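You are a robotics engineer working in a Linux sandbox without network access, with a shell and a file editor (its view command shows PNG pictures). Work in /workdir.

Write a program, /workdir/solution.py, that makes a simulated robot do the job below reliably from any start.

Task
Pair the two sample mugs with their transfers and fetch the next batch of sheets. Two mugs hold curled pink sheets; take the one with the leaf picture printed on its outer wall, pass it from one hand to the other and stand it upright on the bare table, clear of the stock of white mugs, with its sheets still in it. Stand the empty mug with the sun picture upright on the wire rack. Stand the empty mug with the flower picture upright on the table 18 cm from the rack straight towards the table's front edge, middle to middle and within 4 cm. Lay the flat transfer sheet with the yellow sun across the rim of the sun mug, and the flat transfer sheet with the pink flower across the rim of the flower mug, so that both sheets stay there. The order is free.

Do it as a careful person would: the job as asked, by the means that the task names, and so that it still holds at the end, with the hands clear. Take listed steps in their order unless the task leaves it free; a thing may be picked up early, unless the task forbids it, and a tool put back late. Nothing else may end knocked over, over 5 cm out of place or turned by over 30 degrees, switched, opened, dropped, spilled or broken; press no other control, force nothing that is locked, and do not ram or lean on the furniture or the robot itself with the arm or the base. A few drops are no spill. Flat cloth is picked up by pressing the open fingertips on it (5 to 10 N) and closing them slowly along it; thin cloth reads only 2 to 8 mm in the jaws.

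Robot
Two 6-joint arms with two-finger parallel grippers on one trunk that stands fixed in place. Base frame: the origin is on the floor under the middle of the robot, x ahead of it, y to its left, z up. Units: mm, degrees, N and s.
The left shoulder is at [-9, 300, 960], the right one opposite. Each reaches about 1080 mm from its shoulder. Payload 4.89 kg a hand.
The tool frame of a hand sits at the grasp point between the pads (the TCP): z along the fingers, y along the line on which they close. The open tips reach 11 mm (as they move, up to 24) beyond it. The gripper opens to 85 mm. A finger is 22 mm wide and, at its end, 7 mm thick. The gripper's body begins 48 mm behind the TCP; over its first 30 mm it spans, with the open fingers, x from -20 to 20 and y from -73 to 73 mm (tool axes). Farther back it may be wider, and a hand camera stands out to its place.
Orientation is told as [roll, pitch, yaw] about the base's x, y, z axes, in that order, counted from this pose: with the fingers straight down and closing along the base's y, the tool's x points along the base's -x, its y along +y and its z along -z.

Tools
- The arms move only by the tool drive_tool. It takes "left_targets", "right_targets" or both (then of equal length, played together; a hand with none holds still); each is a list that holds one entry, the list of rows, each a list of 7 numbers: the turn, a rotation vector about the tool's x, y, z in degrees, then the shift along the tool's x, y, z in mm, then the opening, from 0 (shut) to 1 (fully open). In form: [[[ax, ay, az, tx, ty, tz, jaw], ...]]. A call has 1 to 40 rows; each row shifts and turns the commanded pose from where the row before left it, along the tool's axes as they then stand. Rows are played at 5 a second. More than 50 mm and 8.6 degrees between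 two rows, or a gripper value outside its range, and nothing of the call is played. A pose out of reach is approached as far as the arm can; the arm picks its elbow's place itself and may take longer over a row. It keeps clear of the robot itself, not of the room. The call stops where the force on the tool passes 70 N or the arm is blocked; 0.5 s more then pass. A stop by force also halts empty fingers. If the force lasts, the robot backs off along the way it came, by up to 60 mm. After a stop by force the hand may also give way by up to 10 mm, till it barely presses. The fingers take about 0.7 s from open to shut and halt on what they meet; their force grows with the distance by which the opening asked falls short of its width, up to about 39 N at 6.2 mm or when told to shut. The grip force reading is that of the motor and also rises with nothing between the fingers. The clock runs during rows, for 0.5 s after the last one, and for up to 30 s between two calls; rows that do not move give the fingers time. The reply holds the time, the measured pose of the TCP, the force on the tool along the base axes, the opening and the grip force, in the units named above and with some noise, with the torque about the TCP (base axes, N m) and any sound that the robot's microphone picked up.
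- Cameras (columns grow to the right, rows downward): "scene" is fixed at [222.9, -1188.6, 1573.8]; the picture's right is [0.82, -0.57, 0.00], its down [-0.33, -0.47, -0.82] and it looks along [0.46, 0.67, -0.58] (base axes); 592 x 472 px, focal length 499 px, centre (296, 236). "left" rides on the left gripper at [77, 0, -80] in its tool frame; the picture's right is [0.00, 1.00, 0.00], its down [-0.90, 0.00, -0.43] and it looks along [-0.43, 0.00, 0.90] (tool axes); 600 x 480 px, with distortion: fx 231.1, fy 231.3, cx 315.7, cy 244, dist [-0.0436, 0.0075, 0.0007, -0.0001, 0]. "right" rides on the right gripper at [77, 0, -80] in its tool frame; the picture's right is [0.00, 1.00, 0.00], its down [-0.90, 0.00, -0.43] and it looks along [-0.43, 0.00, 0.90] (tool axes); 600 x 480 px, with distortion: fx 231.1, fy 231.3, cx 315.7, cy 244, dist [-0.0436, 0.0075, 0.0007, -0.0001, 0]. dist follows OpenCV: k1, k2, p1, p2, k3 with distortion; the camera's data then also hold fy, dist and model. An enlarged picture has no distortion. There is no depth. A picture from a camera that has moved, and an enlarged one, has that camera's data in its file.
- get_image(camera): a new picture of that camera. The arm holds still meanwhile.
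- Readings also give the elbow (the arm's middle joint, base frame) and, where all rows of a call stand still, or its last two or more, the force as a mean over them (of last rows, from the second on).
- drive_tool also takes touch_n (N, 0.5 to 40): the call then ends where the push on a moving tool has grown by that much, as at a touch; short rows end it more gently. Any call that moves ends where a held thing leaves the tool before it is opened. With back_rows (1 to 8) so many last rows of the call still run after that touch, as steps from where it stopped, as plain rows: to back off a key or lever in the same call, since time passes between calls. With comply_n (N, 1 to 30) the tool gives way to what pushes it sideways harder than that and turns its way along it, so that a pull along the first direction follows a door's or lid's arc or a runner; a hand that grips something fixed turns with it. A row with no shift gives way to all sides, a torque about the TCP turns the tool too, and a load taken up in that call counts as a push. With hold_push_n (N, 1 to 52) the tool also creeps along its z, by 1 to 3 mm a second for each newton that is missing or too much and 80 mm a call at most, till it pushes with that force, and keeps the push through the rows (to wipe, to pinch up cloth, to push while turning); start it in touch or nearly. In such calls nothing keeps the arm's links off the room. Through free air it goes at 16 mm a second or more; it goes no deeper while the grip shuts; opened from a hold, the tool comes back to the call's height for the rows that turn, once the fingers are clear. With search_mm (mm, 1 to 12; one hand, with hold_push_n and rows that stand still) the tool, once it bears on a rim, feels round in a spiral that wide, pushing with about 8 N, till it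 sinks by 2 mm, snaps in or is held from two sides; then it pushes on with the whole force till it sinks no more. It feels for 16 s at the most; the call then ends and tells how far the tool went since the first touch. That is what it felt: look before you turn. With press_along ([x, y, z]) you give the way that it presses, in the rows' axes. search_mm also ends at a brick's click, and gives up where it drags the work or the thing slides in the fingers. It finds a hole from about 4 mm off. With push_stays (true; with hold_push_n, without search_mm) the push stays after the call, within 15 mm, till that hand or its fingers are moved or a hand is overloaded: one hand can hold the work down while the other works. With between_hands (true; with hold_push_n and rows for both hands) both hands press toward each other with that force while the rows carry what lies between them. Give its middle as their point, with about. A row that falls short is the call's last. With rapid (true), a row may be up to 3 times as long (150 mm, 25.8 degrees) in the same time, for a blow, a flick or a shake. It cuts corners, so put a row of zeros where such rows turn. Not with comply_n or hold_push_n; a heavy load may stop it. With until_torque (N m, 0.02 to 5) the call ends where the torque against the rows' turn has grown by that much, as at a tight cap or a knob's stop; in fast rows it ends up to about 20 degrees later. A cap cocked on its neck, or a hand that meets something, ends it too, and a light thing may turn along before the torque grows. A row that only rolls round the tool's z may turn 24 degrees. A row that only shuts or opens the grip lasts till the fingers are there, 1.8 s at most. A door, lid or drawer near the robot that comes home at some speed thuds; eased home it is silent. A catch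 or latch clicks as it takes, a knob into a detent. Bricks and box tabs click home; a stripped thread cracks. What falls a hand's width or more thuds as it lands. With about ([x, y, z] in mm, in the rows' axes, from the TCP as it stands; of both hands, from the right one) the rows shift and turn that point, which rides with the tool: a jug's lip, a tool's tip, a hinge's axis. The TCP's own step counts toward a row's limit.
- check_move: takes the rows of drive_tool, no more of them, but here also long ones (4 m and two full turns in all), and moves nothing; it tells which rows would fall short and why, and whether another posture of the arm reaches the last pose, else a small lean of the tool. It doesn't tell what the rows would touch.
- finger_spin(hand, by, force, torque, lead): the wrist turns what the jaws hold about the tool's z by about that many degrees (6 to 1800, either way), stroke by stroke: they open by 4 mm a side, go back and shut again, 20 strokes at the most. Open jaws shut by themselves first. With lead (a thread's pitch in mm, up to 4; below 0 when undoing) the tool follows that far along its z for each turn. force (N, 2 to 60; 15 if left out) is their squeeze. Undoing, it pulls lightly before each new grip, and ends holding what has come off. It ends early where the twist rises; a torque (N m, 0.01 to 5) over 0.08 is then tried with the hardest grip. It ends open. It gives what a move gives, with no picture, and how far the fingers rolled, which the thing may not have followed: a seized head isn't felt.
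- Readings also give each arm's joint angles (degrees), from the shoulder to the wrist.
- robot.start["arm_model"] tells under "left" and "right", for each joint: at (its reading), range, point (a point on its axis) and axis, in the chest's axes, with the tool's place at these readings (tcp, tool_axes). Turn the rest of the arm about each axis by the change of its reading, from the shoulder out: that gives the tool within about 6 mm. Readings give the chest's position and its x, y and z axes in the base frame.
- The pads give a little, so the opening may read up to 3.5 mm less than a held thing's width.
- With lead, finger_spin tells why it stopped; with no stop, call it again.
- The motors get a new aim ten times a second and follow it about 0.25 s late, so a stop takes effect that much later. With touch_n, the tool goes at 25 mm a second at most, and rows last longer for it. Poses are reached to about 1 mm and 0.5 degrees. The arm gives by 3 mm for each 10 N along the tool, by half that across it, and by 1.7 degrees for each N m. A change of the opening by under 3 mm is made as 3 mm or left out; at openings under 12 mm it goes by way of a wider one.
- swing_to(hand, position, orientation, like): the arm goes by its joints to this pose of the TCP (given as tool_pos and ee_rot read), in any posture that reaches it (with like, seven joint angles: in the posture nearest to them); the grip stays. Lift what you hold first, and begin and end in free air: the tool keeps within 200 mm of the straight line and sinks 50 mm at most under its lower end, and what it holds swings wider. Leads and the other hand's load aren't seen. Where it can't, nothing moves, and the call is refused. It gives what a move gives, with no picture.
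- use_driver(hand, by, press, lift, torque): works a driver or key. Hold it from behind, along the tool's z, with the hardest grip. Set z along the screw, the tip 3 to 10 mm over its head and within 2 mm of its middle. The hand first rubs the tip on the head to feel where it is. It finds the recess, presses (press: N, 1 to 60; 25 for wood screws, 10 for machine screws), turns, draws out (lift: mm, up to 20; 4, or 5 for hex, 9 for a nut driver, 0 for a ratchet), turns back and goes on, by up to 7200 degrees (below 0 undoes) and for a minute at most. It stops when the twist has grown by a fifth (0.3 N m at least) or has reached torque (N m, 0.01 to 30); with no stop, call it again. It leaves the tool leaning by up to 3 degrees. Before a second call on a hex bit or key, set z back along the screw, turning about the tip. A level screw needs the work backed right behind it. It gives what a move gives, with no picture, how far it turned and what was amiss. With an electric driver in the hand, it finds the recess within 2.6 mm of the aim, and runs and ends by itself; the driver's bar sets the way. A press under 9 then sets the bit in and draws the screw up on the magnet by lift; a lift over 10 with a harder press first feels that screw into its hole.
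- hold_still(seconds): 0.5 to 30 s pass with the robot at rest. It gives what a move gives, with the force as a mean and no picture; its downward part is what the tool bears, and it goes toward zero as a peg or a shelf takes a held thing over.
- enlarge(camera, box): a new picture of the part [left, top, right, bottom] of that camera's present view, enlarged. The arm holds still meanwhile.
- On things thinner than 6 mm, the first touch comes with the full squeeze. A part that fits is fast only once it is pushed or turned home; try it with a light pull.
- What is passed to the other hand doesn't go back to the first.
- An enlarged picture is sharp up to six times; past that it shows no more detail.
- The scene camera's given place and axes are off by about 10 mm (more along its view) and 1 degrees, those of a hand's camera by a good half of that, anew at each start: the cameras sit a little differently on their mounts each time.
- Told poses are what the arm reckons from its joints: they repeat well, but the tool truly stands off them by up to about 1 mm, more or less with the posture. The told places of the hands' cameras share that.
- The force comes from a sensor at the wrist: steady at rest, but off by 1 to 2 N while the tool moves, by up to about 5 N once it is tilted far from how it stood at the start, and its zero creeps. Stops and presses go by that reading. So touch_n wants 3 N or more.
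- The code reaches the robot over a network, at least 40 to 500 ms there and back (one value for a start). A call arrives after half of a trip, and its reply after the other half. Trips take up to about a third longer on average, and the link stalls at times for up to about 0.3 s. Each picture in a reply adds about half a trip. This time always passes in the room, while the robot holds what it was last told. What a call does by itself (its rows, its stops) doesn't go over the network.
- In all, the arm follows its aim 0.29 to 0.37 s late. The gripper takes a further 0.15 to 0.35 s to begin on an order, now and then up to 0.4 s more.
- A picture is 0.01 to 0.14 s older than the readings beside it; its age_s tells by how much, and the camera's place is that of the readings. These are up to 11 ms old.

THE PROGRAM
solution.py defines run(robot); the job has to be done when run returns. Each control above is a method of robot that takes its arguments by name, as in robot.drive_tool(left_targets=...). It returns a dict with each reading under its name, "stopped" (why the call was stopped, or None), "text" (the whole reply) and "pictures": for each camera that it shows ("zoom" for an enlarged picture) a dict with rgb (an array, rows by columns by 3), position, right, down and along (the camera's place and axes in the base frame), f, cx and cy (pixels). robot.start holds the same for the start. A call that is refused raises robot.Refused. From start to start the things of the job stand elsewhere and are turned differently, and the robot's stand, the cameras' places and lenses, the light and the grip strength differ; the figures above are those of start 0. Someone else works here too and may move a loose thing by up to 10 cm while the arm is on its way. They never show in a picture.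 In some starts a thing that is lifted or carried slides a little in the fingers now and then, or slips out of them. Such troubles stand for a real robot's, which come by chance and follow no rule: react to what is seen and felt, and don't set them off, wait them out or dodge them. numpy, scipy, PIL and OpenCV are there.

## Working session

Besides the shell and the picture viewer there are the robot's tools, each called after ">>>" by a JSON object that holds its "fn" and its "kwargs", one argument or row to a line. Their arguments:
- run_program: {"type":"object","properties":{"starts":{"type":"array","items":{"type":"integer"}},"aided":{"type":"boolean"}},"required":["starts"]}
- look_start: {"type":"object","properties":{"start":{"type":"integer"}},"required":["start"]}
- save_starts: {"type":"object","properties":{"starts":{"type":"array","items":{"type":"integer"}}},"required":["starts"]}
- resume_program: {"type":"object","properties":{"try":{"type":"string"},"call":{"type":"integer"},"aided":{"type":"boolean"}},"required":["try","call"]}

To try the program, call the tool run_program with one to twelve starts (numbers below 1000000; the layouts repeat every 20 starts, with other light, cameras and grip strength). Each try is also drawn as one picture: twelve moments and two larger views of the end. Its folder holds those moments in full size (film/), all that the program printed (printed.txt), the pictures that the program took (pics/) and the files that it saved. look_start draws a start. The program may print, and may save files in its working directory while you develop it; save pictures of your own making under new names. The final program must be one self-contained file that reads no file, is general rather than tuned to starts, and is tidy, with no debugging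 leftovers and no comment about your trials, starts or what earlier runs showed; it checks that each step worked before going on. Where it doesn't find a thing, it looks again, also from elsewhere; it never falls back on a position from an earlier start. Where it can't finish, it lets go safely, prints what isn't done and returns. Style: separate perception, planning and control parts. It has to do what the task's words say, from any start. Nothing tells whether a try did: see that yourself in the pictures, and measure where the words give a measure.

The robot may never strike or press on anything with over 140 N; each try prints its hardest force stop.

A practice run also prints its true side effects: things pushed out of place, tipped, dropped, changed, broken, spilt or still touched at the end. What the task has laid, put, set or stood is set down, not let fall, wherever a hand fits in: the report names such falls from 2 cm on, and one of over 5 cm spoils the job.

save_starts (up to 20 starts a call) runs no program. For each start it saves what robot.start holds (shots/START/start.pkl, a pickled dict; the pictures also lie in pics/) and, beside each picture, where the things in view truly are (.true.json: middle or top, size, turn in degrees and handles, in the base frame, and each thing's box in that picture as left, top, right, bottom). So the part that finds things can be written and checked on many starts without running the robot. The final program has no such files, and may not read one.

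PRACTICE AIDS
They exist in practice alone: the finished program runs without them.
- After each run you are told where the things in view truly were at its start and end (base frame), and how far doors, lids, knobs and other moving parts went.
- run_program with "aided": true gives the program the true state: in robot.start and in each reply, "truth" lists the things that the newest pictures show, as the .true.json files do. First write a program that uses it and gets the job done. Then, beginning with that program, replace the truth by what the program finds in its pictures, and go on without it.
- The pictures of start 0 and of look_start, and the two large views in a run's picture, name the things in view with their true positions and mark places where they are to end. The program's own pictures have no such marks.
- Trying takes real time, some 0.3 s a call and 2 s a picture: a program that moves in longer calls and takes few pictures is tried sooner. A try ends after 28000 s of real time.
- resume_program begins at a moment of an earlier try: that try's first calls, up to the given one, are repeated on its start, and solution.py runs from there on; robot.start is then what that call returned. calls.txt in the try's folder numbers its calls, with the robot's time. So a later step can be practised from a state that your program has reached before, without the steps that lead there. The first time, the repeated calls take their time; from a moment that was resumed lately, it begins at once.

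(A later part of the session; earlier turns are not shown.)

```bash
cd /workdir && ls && ls dev && wc -l dev/p*.py
```

```text
data
dev
pics
runs
shots
solution.py
start0
v
build.sh
cam.py
dbg.py
dbg2.py
e1.py
e2.py
e3.py
e4.py
e5.py
e6.py
e7.py
e8.py
keep.sh
lib.py
mont.py
old1
p0_geom.py
p1_vision.py
p2_kin.py
p2_plan.py
p3_ctrl.py
p4_job.py
slips.py
t_1.py
t_2.py
t_3.py
t_4.py
t_5.py
t_6.py
t_7.py
tl.py
truth.py
  121 dev/p0_geom.py
  632 dev/p1_vision.py
  116 dev/p2_kin.py
  346 dev/p2_plan.py
  167 dev/p3_ctrl.py
  488 dev/p4_job.py
 1870 total
```

```bash
cd /workdir && cat dev/p0_geom.py dev/p2_kin.py dev/p2_plan.py
```

```text
"""Pair the sample mugs with their transfer sheets and fetch the leaf mug.

The right hand surveys the table, carries the mugs by their rims and slides each flat
sheet part way over the table's front edge.  The left hand takes the sheets there by
their faces, lays them on the mugs, and receives the leaf mug from the right hand.

Parts: geometry, perception, planning, control, the job.  Units: mm, degrees, N.
"""
from collections import Counter, namedtuple
from dataclasses import dataclass
from functools import partial

import cv2
import numpy as np
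from scipy import ndimage
from scipy.optimize import least_squares
from scipy.spatial.transform import Rotation

# Sizes of the things that are handled.
MUG_RADIUS = 40.0
MUG_HEIGHT = 95.5
RIM_RADIUS = 37.6            # the middle of the mug's wall
HANDLE_REACH = 74.0
SHEET_SIZE = (94.0, 88.0)
RACK_SIZE = (152.0, 177.0)
RACK_HEIGHT = 20.5
FLOWER_OFFSET = 180.0        # from the rack towards the table's front edge

# Sizes of the hands.
FULL_OPENING = 85.0
TIP_REACH = 24.0             # of the shut fingertips beyond the TCP
FINGER_WIDTH = 22.0
CAMERA_PLACE = np.array([77.0, 0.0, -80.0])      # in the tool's axes

# How things are taken and carried.
RIM_GRIP_DEPTH = 8.0         # of the TCP under the rim, one finger inside the mug
BODY_GRIP_DEPTH = 12.0       # of the TCP under the rim, across the mug from above
SIDE_GRIP_DEPTH = 59.5       # of the TCP under the rim, across the mug from the side
CARRY_HEIGHT = 23.0          # of a mug's foot over what it will stand on
HANDOVER_HEIGHT = 32.0
OVERHANG = 36.0              # of a sheet over the table's edge


class Trouble(Exception):
    """A step did not work."""


# ======================================================================================
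# Geometry
# ======================================================================================

UP = np.array([0.0, 0.0, 1.0])
FINGERS_DOWN = np.diag([-1.0, 1.0, -1.0])

Pose = namedtuple("Pose", "p R")     # the TCP's place, and the tool's axes as columns


def wrap(angle, period=360.0):
    return (angle + period / 2) % period - period / 2


def unit(vector):
    return np.asarray(vector, float) / np.linalg.norm(vector)


def towards(heading):
    """Level unit vector(s) of a heading."""
    angle = np.radians(heading)
    return np.stack([np.cos(angle), np.sin(angle), np.zeros_like(angle)], -1)


def heading_of(vector):
    return float(np.degrees(np.arctan2(vector[1], vector[0])))


def apart(a, b):
    """Level distance of two points."""
    return float(np.hypot(a[0] - b[0], a[1] - b[1]))


def at_height(point, z):
    return np.array([point[0], point[1], z], float)


def turn(rotation_vector):
    return Rotation.from_rotvec(rotation_vector, degrees=True).as_matrix()


def turn_vector(matrix):
    return Rotation.from_matrix(matrix).as_rotvec(degrees=True)


def hanging(yaw, lean=0.0, heading=0.0):
    """Tool axes with the fingers down at a yaw, then leaned to point towards a heading."""
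    return turn(-lean * towards(heading + 90.0)) @ turn(yaw * UP) @ FINGERS_DOWN


def reaching(heading, lean):
    """Tool axes that lean towards a heading with the camera ahead, looking down."""
    return hanging(heading + 180.0, lean, heading)


def level(heading, dip=0.0, roll=0.0):
    """Tool axes with the fingers towards a heading, one above the other.

    They dip below the level, and a roll raises the camera, which is on their left.
    """
    z = turn(dip * towards(heading + 90.0)) @ towards(heading)
    x = turn(roll * z) @ towards(heading + 90.0)
    return np.column_stack([x, np.cross(z, x), z])


def shifted(pose, offset):
    return Pose(pose.p + offset, pose.R)


def backed(pose, distance):
    """The pose drawn back along the fingers."""
    return Pose(pose.p - distance * pose.R[:, 2], pose.R)


# ======================================================================================
# Planning
# ======================================================================================

class Kinematics:
    """An arm's joint chain, to tell beforehand which poses and turns it can make."""

    FREE = [0, 1, 3, 4, 5, 6]
    LEVER = 5.0                  # mm of error that count as much as a degree

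    def __init__(self, model, chest):
        self.zero = np.array(model["at"], float)
        self.limits = np.array(model["range"], float)
        self.points = np.array(model["point"], float) + chest
        self.axes = np.array(model["axis"], float)
        self.tool = Pose(np.array(model["tcp"], float) + chest, np.array(model["tool_axes"]).T)
        self.base = self.points[0]

    def forward(self, joints):
        """The tool's pose and its change with each free joint."""
        R, t = np.eye(3), np.zeros(3)
        points, axes = [], []
        turns = turn(self.axes * (joints - self.zero)[:, None])
        for i in self.FREE:
            points.append(R @ self.points[i] + t)
            axes.append(R @ self.axes[i])
            t = t + R @ (self.points[i] - turns[i] @ self.points[i])
            R = R @ turns[i]
        pose = Pose(R @ self.tool.p + t, R @ self.tool.R)
        shift = np.radians(np.cross(axes, pose.p - np.array(points)))
        return pose, np.hstack([shift, self.LEVER * np.array(axes)]).T

    def solve(self, pose, joints, rounds=40):
        """Joint angles near the given ones that reach the pose, or None."""
        joints = np.array(joints, float)
        for _ in range(rounds):
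            now, jacobian = self.forward(joints)
            error = np.r_[pose.p - now.p, self.LEVER * turn_vector(pose.R @ now.R.T)]
            if np.linalg.norm(error) < 0.5:
                return joints
            step = np.linalg.solve(jacobian.T @ jacobian + 0.02 * np.eye(6), jacobian.T @ error)
            joints[self.FREE] += step * min(1.0, 20.0 / np.abs(step).max())
        return None

    def allows(self, joints, margin=2.0):
        if joints is None:
            return False
        low, high = self.limits[self.FREE].T
        free = joints[self.FREE]
        return bool(np.all(free > low + margin) and np.all(free < high - margin))

    def posture(self, pose, flipped=False):
        """Elbow-up joint angles for a pose, well inside the arm's limits, or None."""
        bearing = heading_of(pose.p - self.base) * self.axes[0, 2]
        seed = [bearing - 15, 25, 0, 100, 40, -60, 0] if flipped else \
               [bearing - 15, 25, 0, 80, 105, 90, 0]
        spin = heading_of(self.forward(np.array(seed, float))[0].R.T @ pose.R[:, 0])
        seed[6] = -spin
        joints = self.solve(pose, seed)
        if joints is None:
            return None
        joints[6] = wrap(joints[6])
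        good = self.allows(joints, 7.0) and joints[3] > 24.0 and \
            (joints[5] < -15.0 if flipped else joints[5] > 25.0)
        return joints if good else None

    def track(self, poses, joints):
        """The joint angles after following the poses, or None if the arm cannot."""
        for pose in poses:
            joints = self.solve(pose, joints, 12)
            if not self.allows(joints, 0.5):
                return None
        return joints


def glide(start, end, axis, extra_spin, step, turn_step):
    """Poses on the straight way to the end, easing in and out; one for each row.

    The axis, which is fixed in the tool, swings the shortest way while the tool spins about it.
    """
    first, last = start.R @ axis, end.R @ axis
    angle = np.degrees(np.arctan2(np.linalg.norm(np.cross(first, last)), first @ last))
    swing = unit(np.cross(first, last)) * angle if angle > 1e-4 else np.zeros(3)
    spin = turn_vector((turn(swing) @ start.R).T @ end.R) @ axis + extra_spin
    length = max(np.linalg.norm(end.p - start.p) / step, np.hypot(angle, spin) / turn_step)
    count = max(1, int(length))
    while True:
        index = np.arange(count)
        paces = np.minimum(1.0, np.minimum(index + 1, count - index) / 2.5)
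        if paces.sum() >= length:
            break
        count += 1
    return [Pose(start.p + s * (end.p - start.p), turn(s * swing) @ start.R @ turn(s * spin * axis))
            for s in np.cumsum(paces) / paces.sum()]


def plan_way(kinematics, start, joints, targets, loaded, step=44.0, turn_step=8.0):
    """Poses through the targets, turning the way that the wrist allows; None if there are none.

    An empty hand spins about its fingers, a loaded one about the upright.
    """
    way = []
    for target in targets:
        axis = start.R.T @ UP if loaded else UP
        for extra_spin in (0.0, 360.0, -360.0):
            leg = glide(start, target, axis, extra_spin, step, turn_step)
            after = kinematics.track(leg, joints)
            if after is not None:
                break
        else:
            return None
        way += leg
        start, joints = target, after
    return way


# --- Where things go, and by which way ------------------------------------------------

def goal_of(scene, name):
    """Where the middle of a sample mug's foot is to stand."""
    if not (scene.rack and scene.edge):
        raise Trouble("the rack or the table's edge is not seen")
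    if name == "sun":
        return scene.rack.centre
    return at_height(scene.rack.centre - FLOWER_OFFSET * towards(scene.edge.inward), scene.z)


def discs_of_mug(mug):
    if mug.handle is None:
        return [(*mug.rim[:2], MUG_RADIUS + 12.0)]
    handle = mug.rim + (HANDLE_REACH - 14.0) * towards(mug.handle)
    return [(*mug.rim[:2], MUG_RADIUS), (*handle[:2], 14.0)]


def discs_of_rack(rack):
    return [(*rack.point(a * 36.0, b * 48.0)[:2], 52.0) for a in (-1, 1) for b in (-1, 1)]


def obstacles(scene, without=(), rack=True, sheets=False):
    """Discs (x, y, radius) that cover the things on the table."""
    discs = [(1e4, 1e4, 0.0)]
    for mug in [*scene.others, *scene.mugs.values()]:
        if not any(mug is thing for thing in without):
            discs += discs_of_mug(mug)
    if rack and scene.rack:
        discs += discs_of_rack(scene.rack)
    for sheet in [*scene.laid.values(), *(scene.sheets.values() if sheets else ())]:
        if not any(sheet is thing for thing in without):
            discs.append((*sheet.centre[:2], 58.0))
    return np.array(discs)


def clearance(points, discs):
    """The distance of each point from the nearest disc."""
    gaps = np.linalg.norm(np.asarray(points)[..., None, :2] - discs[:, :2], axis=-1) - discs[:, 2]
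    return gaps.min(-1)


def plan_detour(scene, start, end, radius, discs):
    """The point to go by, so that a thing of this radius passes the discs on a short way."""
    grid = np.arange(-260.0, 261.0, 20.0)
    vias = (start + end) / 2 + np.array([(x, y, 0.0) for x in grid for y in grid])
    vias = vias[[scene.edge.depth(via) >= min(scene.edge.depth(end), 70.0) for via in vias]]
    share = np.linspace(0.0, 1.0, 25)[:, None, None]
    cost = 0.05 * np.linalg.norm(vias - (start + end) / 2, axis=1)
    for terminal in (start, end):
        crowding = np.maximum(0.0, radius + 15.0 - clearance(terminal + share * (vias - terminal), discs))
        cost += np.linalg.norm(vias - terminal, axis=1) * (1.0 + (crowding ** 2).mean(0) / 30.0)
    return vias[cost.argmin()]


# --- Looking --------------------------------------------------------------------------

def camera_over(kinematics, spot, R):
    """The pose with the TCP at the spot's height and the camera above it; None if out of reach."""
    pose = Pose(at_height(spot - R @ CAMERA_PLACE, spot[2]), R)
    return pose if kinematics.posture(pose) is not None else None


def reaching_out(kinematics, spot):
    """Tool axes that reach a far spot, with the camera looking down."""
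    outward = heading_of(spot - kinematics.base)
    return [reaching(outward + change, lean) for lean in (28.0, 36.0) for change in (15, 30, -30)]


def plan_look(kinematics, spot, yaw):
    """A pose with the camera straight above a spot, or as near to that as the arm gets."""
    outward = towards(heading_of(spot - kinematics.base))
    choices = [hanging(yaw + change) for change in (0, -30, 30, -60, 60, -90, 90)]
    for give in (0.0, 40.0, -40.0, 80.0, -80.0, 160.0, 260.0):
        for R in choices + reaching_out(kinematics, spot):
            pose = camera_over(kinematics, spot - give * outward, R)
            if pose:
                return pose
    raise Trouble("the arm cannot look there")


def plan_side_looks(kinematics, mug, mugs, height):
    """Poses at this height from which the camera sees a mug's outer wall past the other mugs."""
    others = [other for other in mugs if other is not mug]
    outward = heading_of(mug.rim - kinematics.base)
    eye_height = height + 105.0
    looks = []
    for side in outward + np.array([-75.0, 105.0, 195.0]):
        spot = at_height(mug.rim + 0.75 * (eye_height - mug.rim[2] + 45.0) * towards(side), height)
        wall = mug.rim + MUG_RADIUS * towards(side + np.arange(-40.0, 41.0, 10.0)) - 45.0 * UP
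        hidden = behind_mugs(wall, at_height(spot, eye_height), others).mean()
        poses = [camera_over(kinematics, spot, R) for R in reaching_out(kinematics, mug.rim)]
        if hidden < 0.6 and any(poses):
            looks.append((hidden, next(filter(None, poses))))
    return [pose for _, pose in sorted(looks, key=lambda look: look[0])]


# --- Carrying a mug by its rim --------------------------------------------------------

def plan_rim_carry(kinematics, scene, mug, goal):
    """The poses at which to take a mug by its rim and to stand it on the goal.

    Its handle ends up away from where the left hand will bring the sheet.
    """
    discs = obstacles(scene, without=[mug], rack=False)
    options = []
    for side in np.arange(0.0, 360.0, 15.0):
        if abs(wrap(side - mug.handle)) < 60:
            continue
        for flip in (-90.0, 90.0):
            for lean in (0.0, 18.0, -18.0):
                R = hanging(side + flip, lean, side + 90.0)
                take = Pose(mug.rim + RIM_RADIUS * towards(side) - RIM_GRIP_DEPTH * UP, R)
                hand = take.p + np.array([(0, 55, -60), (0, -55, -60), CAMERA_PLACE]) @ R.T
                crowding = np.maximum(0.0, 75.0 - clearance(hand, discs)).sum()
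                camera_drop = max(0.0, 80.0 - (R @ CAMERA_PLACE)[2])
                for handle in (np.clip(wrap(mug.handle + 60.0), -65, 65) - 60.0, -120.0, -60.0, 0.0):
                    spin = wrap(handle - mug.handle)
                    put = Pose(goal + RIM_RADIUS * towards(side + spin) +
                               (MUG_HEIGHT - RIM_GRIP_DEPTH) * UP, turn(spin * UP) @ R)
                    options.append((crowding + 3 * abs(lean) + camera_drop + 0.2 * abs(spin) +
                                    0.08 * abs(wrap(side + flip)), take, put, spin))
    for _, take, put, spin in sorted(options, key=lambda option: option[0]):
        postures = [kinematics.posture(shifted(pose, rise * UP))
                    for pose in (take, put) for rise in (0.0, 110.0)]
        if all(joints is not None and abs(joints[6]) < 150 for joints in postures) and \
                abs(postures[2][6] - postures[0][6] + spin) < 90:
            return take, put
    raise Trouble("the mug or its goal is out of reach")


def plan_mug_way(scene, mug, goal, take, put):
    """The poses that carry a mug low over the table, or over the rack if it comes near that."""
    via = plan_detour(scene, mug.rim, at_height(goal, mug.rim[2]), HANDLE_REACH,
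                      obstacles(scene, without=[mug], rack=goal[2] < scene.rack.centre[2]))
    path = np.linspace([mug.rim, goal], via, 25)
    near_rack = clearance(path, np.array(discs_of_rack(scene.rack))).min() < MUG_RADIUS + 10.0
    floor = scene.rack.centre[2] if near_rack else scene.z
    height = floor + CARRY_HEIGHT + MUG_HEIGHT - RIM_GRIP_DEPTH
    return [Pose(at_height(pose.p, height), pose.R)
            for pose in (take, shifted(take, via - mug.rim), put)]


# --- The leaf mug ---------------------------------------------------------------------

def body_grips(mug, neighbours):
    """Poses that take a mug across its top with the handle under the hand, the roomiest first."""
    discs = np.array([(1e4, 1e4, 0.0)] + [(*other.rim[:2], MUG_RADIUS) for other in neighbours
                                          if other.rim[2] > mug.rim[2] - 40])
    corners = np.array([(x, y) for x in (-19.0, 10.0) for y in (-52.0, 52.0)])
    options = []
    for offset in np.arange(-42.0, 43.0, 3.0):
        heading = mug.handle + 180.0 + offset
        fingers = mug.rim + corners @ np.array([towards(heading), towards(heading + 90.0)])
        room = clearance(fingers, discs).min()
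        if room > 0:
            options.append((0.03 * abs(offset) - min(room, 15.0), heading))
    return [Pose(mug.rim - BODY_GRIP_DEPTH * UP, reaching(heading, lean))
            for _, heading in sorted(options) for lean in (28.0, 34.0)]


def side_grip(rim, heading):
    """The pose that takes a mug's body from the side, camera up, below the other hand."""
    z = level(heading, 15.0)[:, 2]
    y = towards(heading - 90.0)
    return Pose(rim - SIDE_GRIP_DEPTH * UP, np.column_stack([np.cross(y, z), y, z]))


def reaches_side(left, rim, heading):
    return all(left.posture(shifted(side_grip(rim, heading), -back * towards(heading)), True)
               is not None for back in (0.0, 90.0))


def plan_handover(right, left, scene, mug, grip):
    """The right hand's pose and the left hand's heading, low over the bare table."""
    discs = obstacles(scene, without=[mug], sheets=True)
    spots = [scene.edge.place(depth, y) for depth in np.arange(160.0, 330.0, 20.0)
             for y in np.arange(-40.0, 220.0, 20.0)]
    middle = (right.base + left.base) / 2 + (500.0, 40.0, 0.0)
    for spot in sorted(spots, key=lambda spot: apart(spot, middle) +
                       5 * max(0.0, 110.0 - clearance(spot, discs))):
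        rim = spot + (HANDOVER_HEIGHT + MUG_HEIGHT) * UP
        for heading in (-58.0, -50.0, -42.0):
            spin = heading + 180.0 - heading_of(grip.R[:, 2])
            give = Pose(rim - BODY_GRIP_DEPTH * UP, turn(spin * UP) @ grip.R)
            if right.posture(give) is not None and reaches_side(left, rim, heading):
                return give, heading
    raise Trouble("there is no place to pass the mug")


def plan_leaf_fetch(right, left, scene, mug, neighbours):
    """The right hand's grip, its way to just above the handover, and the left hand's heading."""
    tiers = 1 if scene.is_low(mug) else 2
    height = scene.z + (tiers + 1) * MUG_HEIGHT + 30.0 - BODY_GRIP_DEPTH
    plans = []
    for grip in body_grips(mug, neighbours):
        joints = right.posture(grip)
        if joints is None or right.posture(Pose(at_height(grip.p, height), grip.R)) is None:
            continue
        give, heading = plan_handover(right, left, scene, mug, grip)
        way = [Pose(at_height(grip.p, height), grip.R), Pose(at_height(give.p, height), give.R),
               shifted(give, 20.0 * UP)]
        if plan_way(right, grip, joints, way, loaded=True):
            plans.append((abs(right.posture(give)[6] - joints[6]) > 180, len(plans), grip, way, heading))
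            if not plans[-1][0]:
                break
    if not plans:
        raise Trouble("the leaf mug is out of reach")
    return min(plans)[2:]


def plan_side_grip(left, mug):
    """A heading from which the left hand takes a standing mug, with the handle beyond it."""
    straight = heading_of(mug.rim - left.base) - 15.0
    for heading in sorted(mug.handle + np.arange(-54.0, 55.0, 6.0),
                          key=lambda heading: abs(wrap(heading - straight))):
        if reaches_side(left, mug.rim, heading):
            return heading
    raise Trouble("the leaf mug is out of the left hand's reach")


def plan_leaf_place(left, scene):
    """A bare spot for the leaf mug, out of the way of the rest of the job, and a heading."""
    rack = goal_of(scene, "sun")
    mugs, things = obstacles(scene, rack=False), obstacles(scene, sheets=True)
    spots = [scene.edge.place(depth, y) for depth in np.arange(380.0, 560.0, 20.0)
             for y in np.arange(120.0, 460.0, 20.0)]

    def cost(spot):
        room = min(clearance(spot, things), scene.map.clearance(spot))
        return apart(spot, rack + (40.0, 310.0, 0.0)) + 3 * max(0.0, 110.0 - room) + \
            2 * max(0.0, 170.0 - clearance(spot, mugs))

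    for spot in sorted(spots, key=cost):
        heading = heading_of(spot - left.base) - 12.0
        if reaches_side(left, spot + MUG_HEIGHT * UP, heading):
            return spot, heading
    raise Trouble("there is no free place for the leaf mug")


# --- The flat sheets ------------------------------------------------------------------

def squared_to(sheet, heading):
    """The same sheet, described from the side that runs nearest to a heading."""
    quarters = int(round((heading - sheet.angle) / 90.0))
    return Rectangle(sheet.centre, sheet.angle + 90.0 * quarters, np.roll(sheet.size, quarters))


def overhangs(sheet, edge):
    """Whether a sheet lies over the edge so that the left hand can take it."""
    sheet = squared_to(sheet, edge.inward)
    corner = sheet.point(-sheet.size[0] / 2, sheet.size[1] / 2)
    return abs(sheet.angle - edge.inward) < 7 and -edge.depth(corner) > OVERHANG - 5


def pressing(sheet, offset=(20.0, 0.0), twist=0.0):
    """The pose that sets both fingertips on a sheet, at an offset from its middle."""
    return Pose(sheet.point(*offset) + TIP_REACH * UP, hanging(sheet.angle + twist))


def hand_room(pose, discs):
    """How far the half open hand and its camera stay from the discs."""
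    corners = [(x, y, 0.0) for x in (-20.0, 20.0) for y in (-60.0, 0.0, 60.0)]
    return clearance(pose.p + np.array([*corners, (95, -25, 0), (95, 25, 0)]) @ pose.R.T, discs).min()


def plan_slide_free(kinematics, scene, sheet):
    """The poses of the fingertips that draw a sheet away from the mugs that hem it in."""
    mugs, things = obstacles(scene, rack=False), obstacles(scene, without=[sheet], sheets=True)
    shift = max(70.0 * towards(np.arange(0.0, 360.0, 20.0)), key=lambda shift: min(
        clearance(sheet.centre + shift, things), 2 * scene.edge.depth(sheet.centre + shift)))
    presses = [pressing(sheet, (along, across), twist) for twist in (0, -30, 30, -60, 60, -90, 90)
               for along in (0.0, -15.0, 15.0) for across in (0.0, -15.0, 15.0)]
    for press in sorted(presses, key=lambda press: -min(hand_room(press, mugs), 14.0)):
        poses = [press, shifted(press, shift)]
        if hand_room(press, mugs) > 2 and all(kinematics.posture(p) is not None for p in poses):
            return poses
    raise Trouble("the sheet is hemmed in")


def plan_slide(kinematics, scene, sheet):
    """The poses of the fingertips that slide a sheet towards, or part way over, the front edge."""
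    edge = scene.edge
    squared = squared_to(sheet, edge.inward)
    if hand_room(pressing(squared), obstacles(scene, rack=False)) < 8:
        return plan_slide_free(kinematics, scene, sheet)
    discs = obstacles(scene, without=[sheet], sheets=True)
    ends = [edge.place(squared.size[0] / 2 - OVERHANG, y) for y in np.arange(-260.0, -90.0, 10.0)]
    for end in sorted(ends, key=lambda end: abs(end[1] + 200.0) +
                      5 * max(0.0, 110.0 - clearance(end, discs))):
        via = plan_detour(scene, sheet.centre, end, 58.0, discs)
        poses = [pressing(squared), *(pressing(Rectangle(centre, edge.inward, squared.size))
                                      for centre in (via, end))]
        if all(kinematics.posture(pose) is not None for pose in poses):
            return poses
    raise Trouble("the sheet is out of reach")


def plan_sheet_grip(sheet, edge):
    """The pose that takes the overhanging left corner by its faces, between table and stand."""
    sheet = squared_to(sheet, edge.inward)
    pinch = sheet.point(8.5 - sheet.size[0] / 2, sheet.size[1] / 2 - 7.0) - 2.0 * UP
    return backed(Pose(pinch, level(edge.inward - 83.0, 15.0, 15.0)), TIP_REACH - 8.0)


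def above_edge(grip):
    """The pose by which the left hand comes to a grip at the table's edge."""
    return Pose(grip.p + (80.0, 120.0, 220.0), level(-65.0, 15.0, 15.0))


def laying_heading(left, mug, discs):
    """A heading from which the left hand reaches the rim, clear of the other things."""
    straight = heading_of(mug.rim - left.base) - 15.0

    def cost(heading):
        along, aside = towards(heading), towards(heading + 90.0)
        hand = [mug.rim - back * along - 32.0 * aside for back in range(100, 380, 40)]
        hand.append(mug.rim - 135.0 * along + 25.0 * aside)
        return abs(heading - straight) + 2 * max(0.0, 70.0 - clearance(hand, discs).min())

    for heading in sorted(np.arange(-84.0, -20.0, 3.0), key=cost):
        poses = [Pose(mug.rim - back * towards(heading) - 32.0 * towards(heading + 90.0) + rise * UP,
                      level(heading)) for back, rise in ((55, 0), (55, 90), (125, 0), (150, 110))]
        if all(left.posture(pose, True) is not None for pose in poses):
            return heading
    raise Trouble("the mug is out of the left hand's reach")


def laying_pose(rim, heading, ahead, aside):
    """The pose that centres a sheet on a rim, as far as the lower finger clears the mug.

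    The sheet's middle lies `ahead` of the TCP and `aside` to its left.
    """
    from_tip = np.array([ahead - TIP_REACH, max(aside - FINGER_WIDTH / 2, 0.0)])
    shortfall = max(0.0, MUG_RADIUS + 3.0 - np.linalg.norm(from_tip))
    ahead, aside = np.array([ahead, aside]) + shortfall * unit(from_tip)
    return Pose(rim - ahead * towards(heading) - aside * towards(heading + 90.0) + 2.0 * UP,
                level(heading))


def sheet_in_hand(pose, sheet):
    """How far the sheet's middle lies ahead of the TCP, and to its left."""
    heading = heading_of(pose.R[:, 2])
    return (sheet.centre - pose.p) @ towards(heading), (sheet.centre - pose.p) @ towards(heading + 90.0)
```

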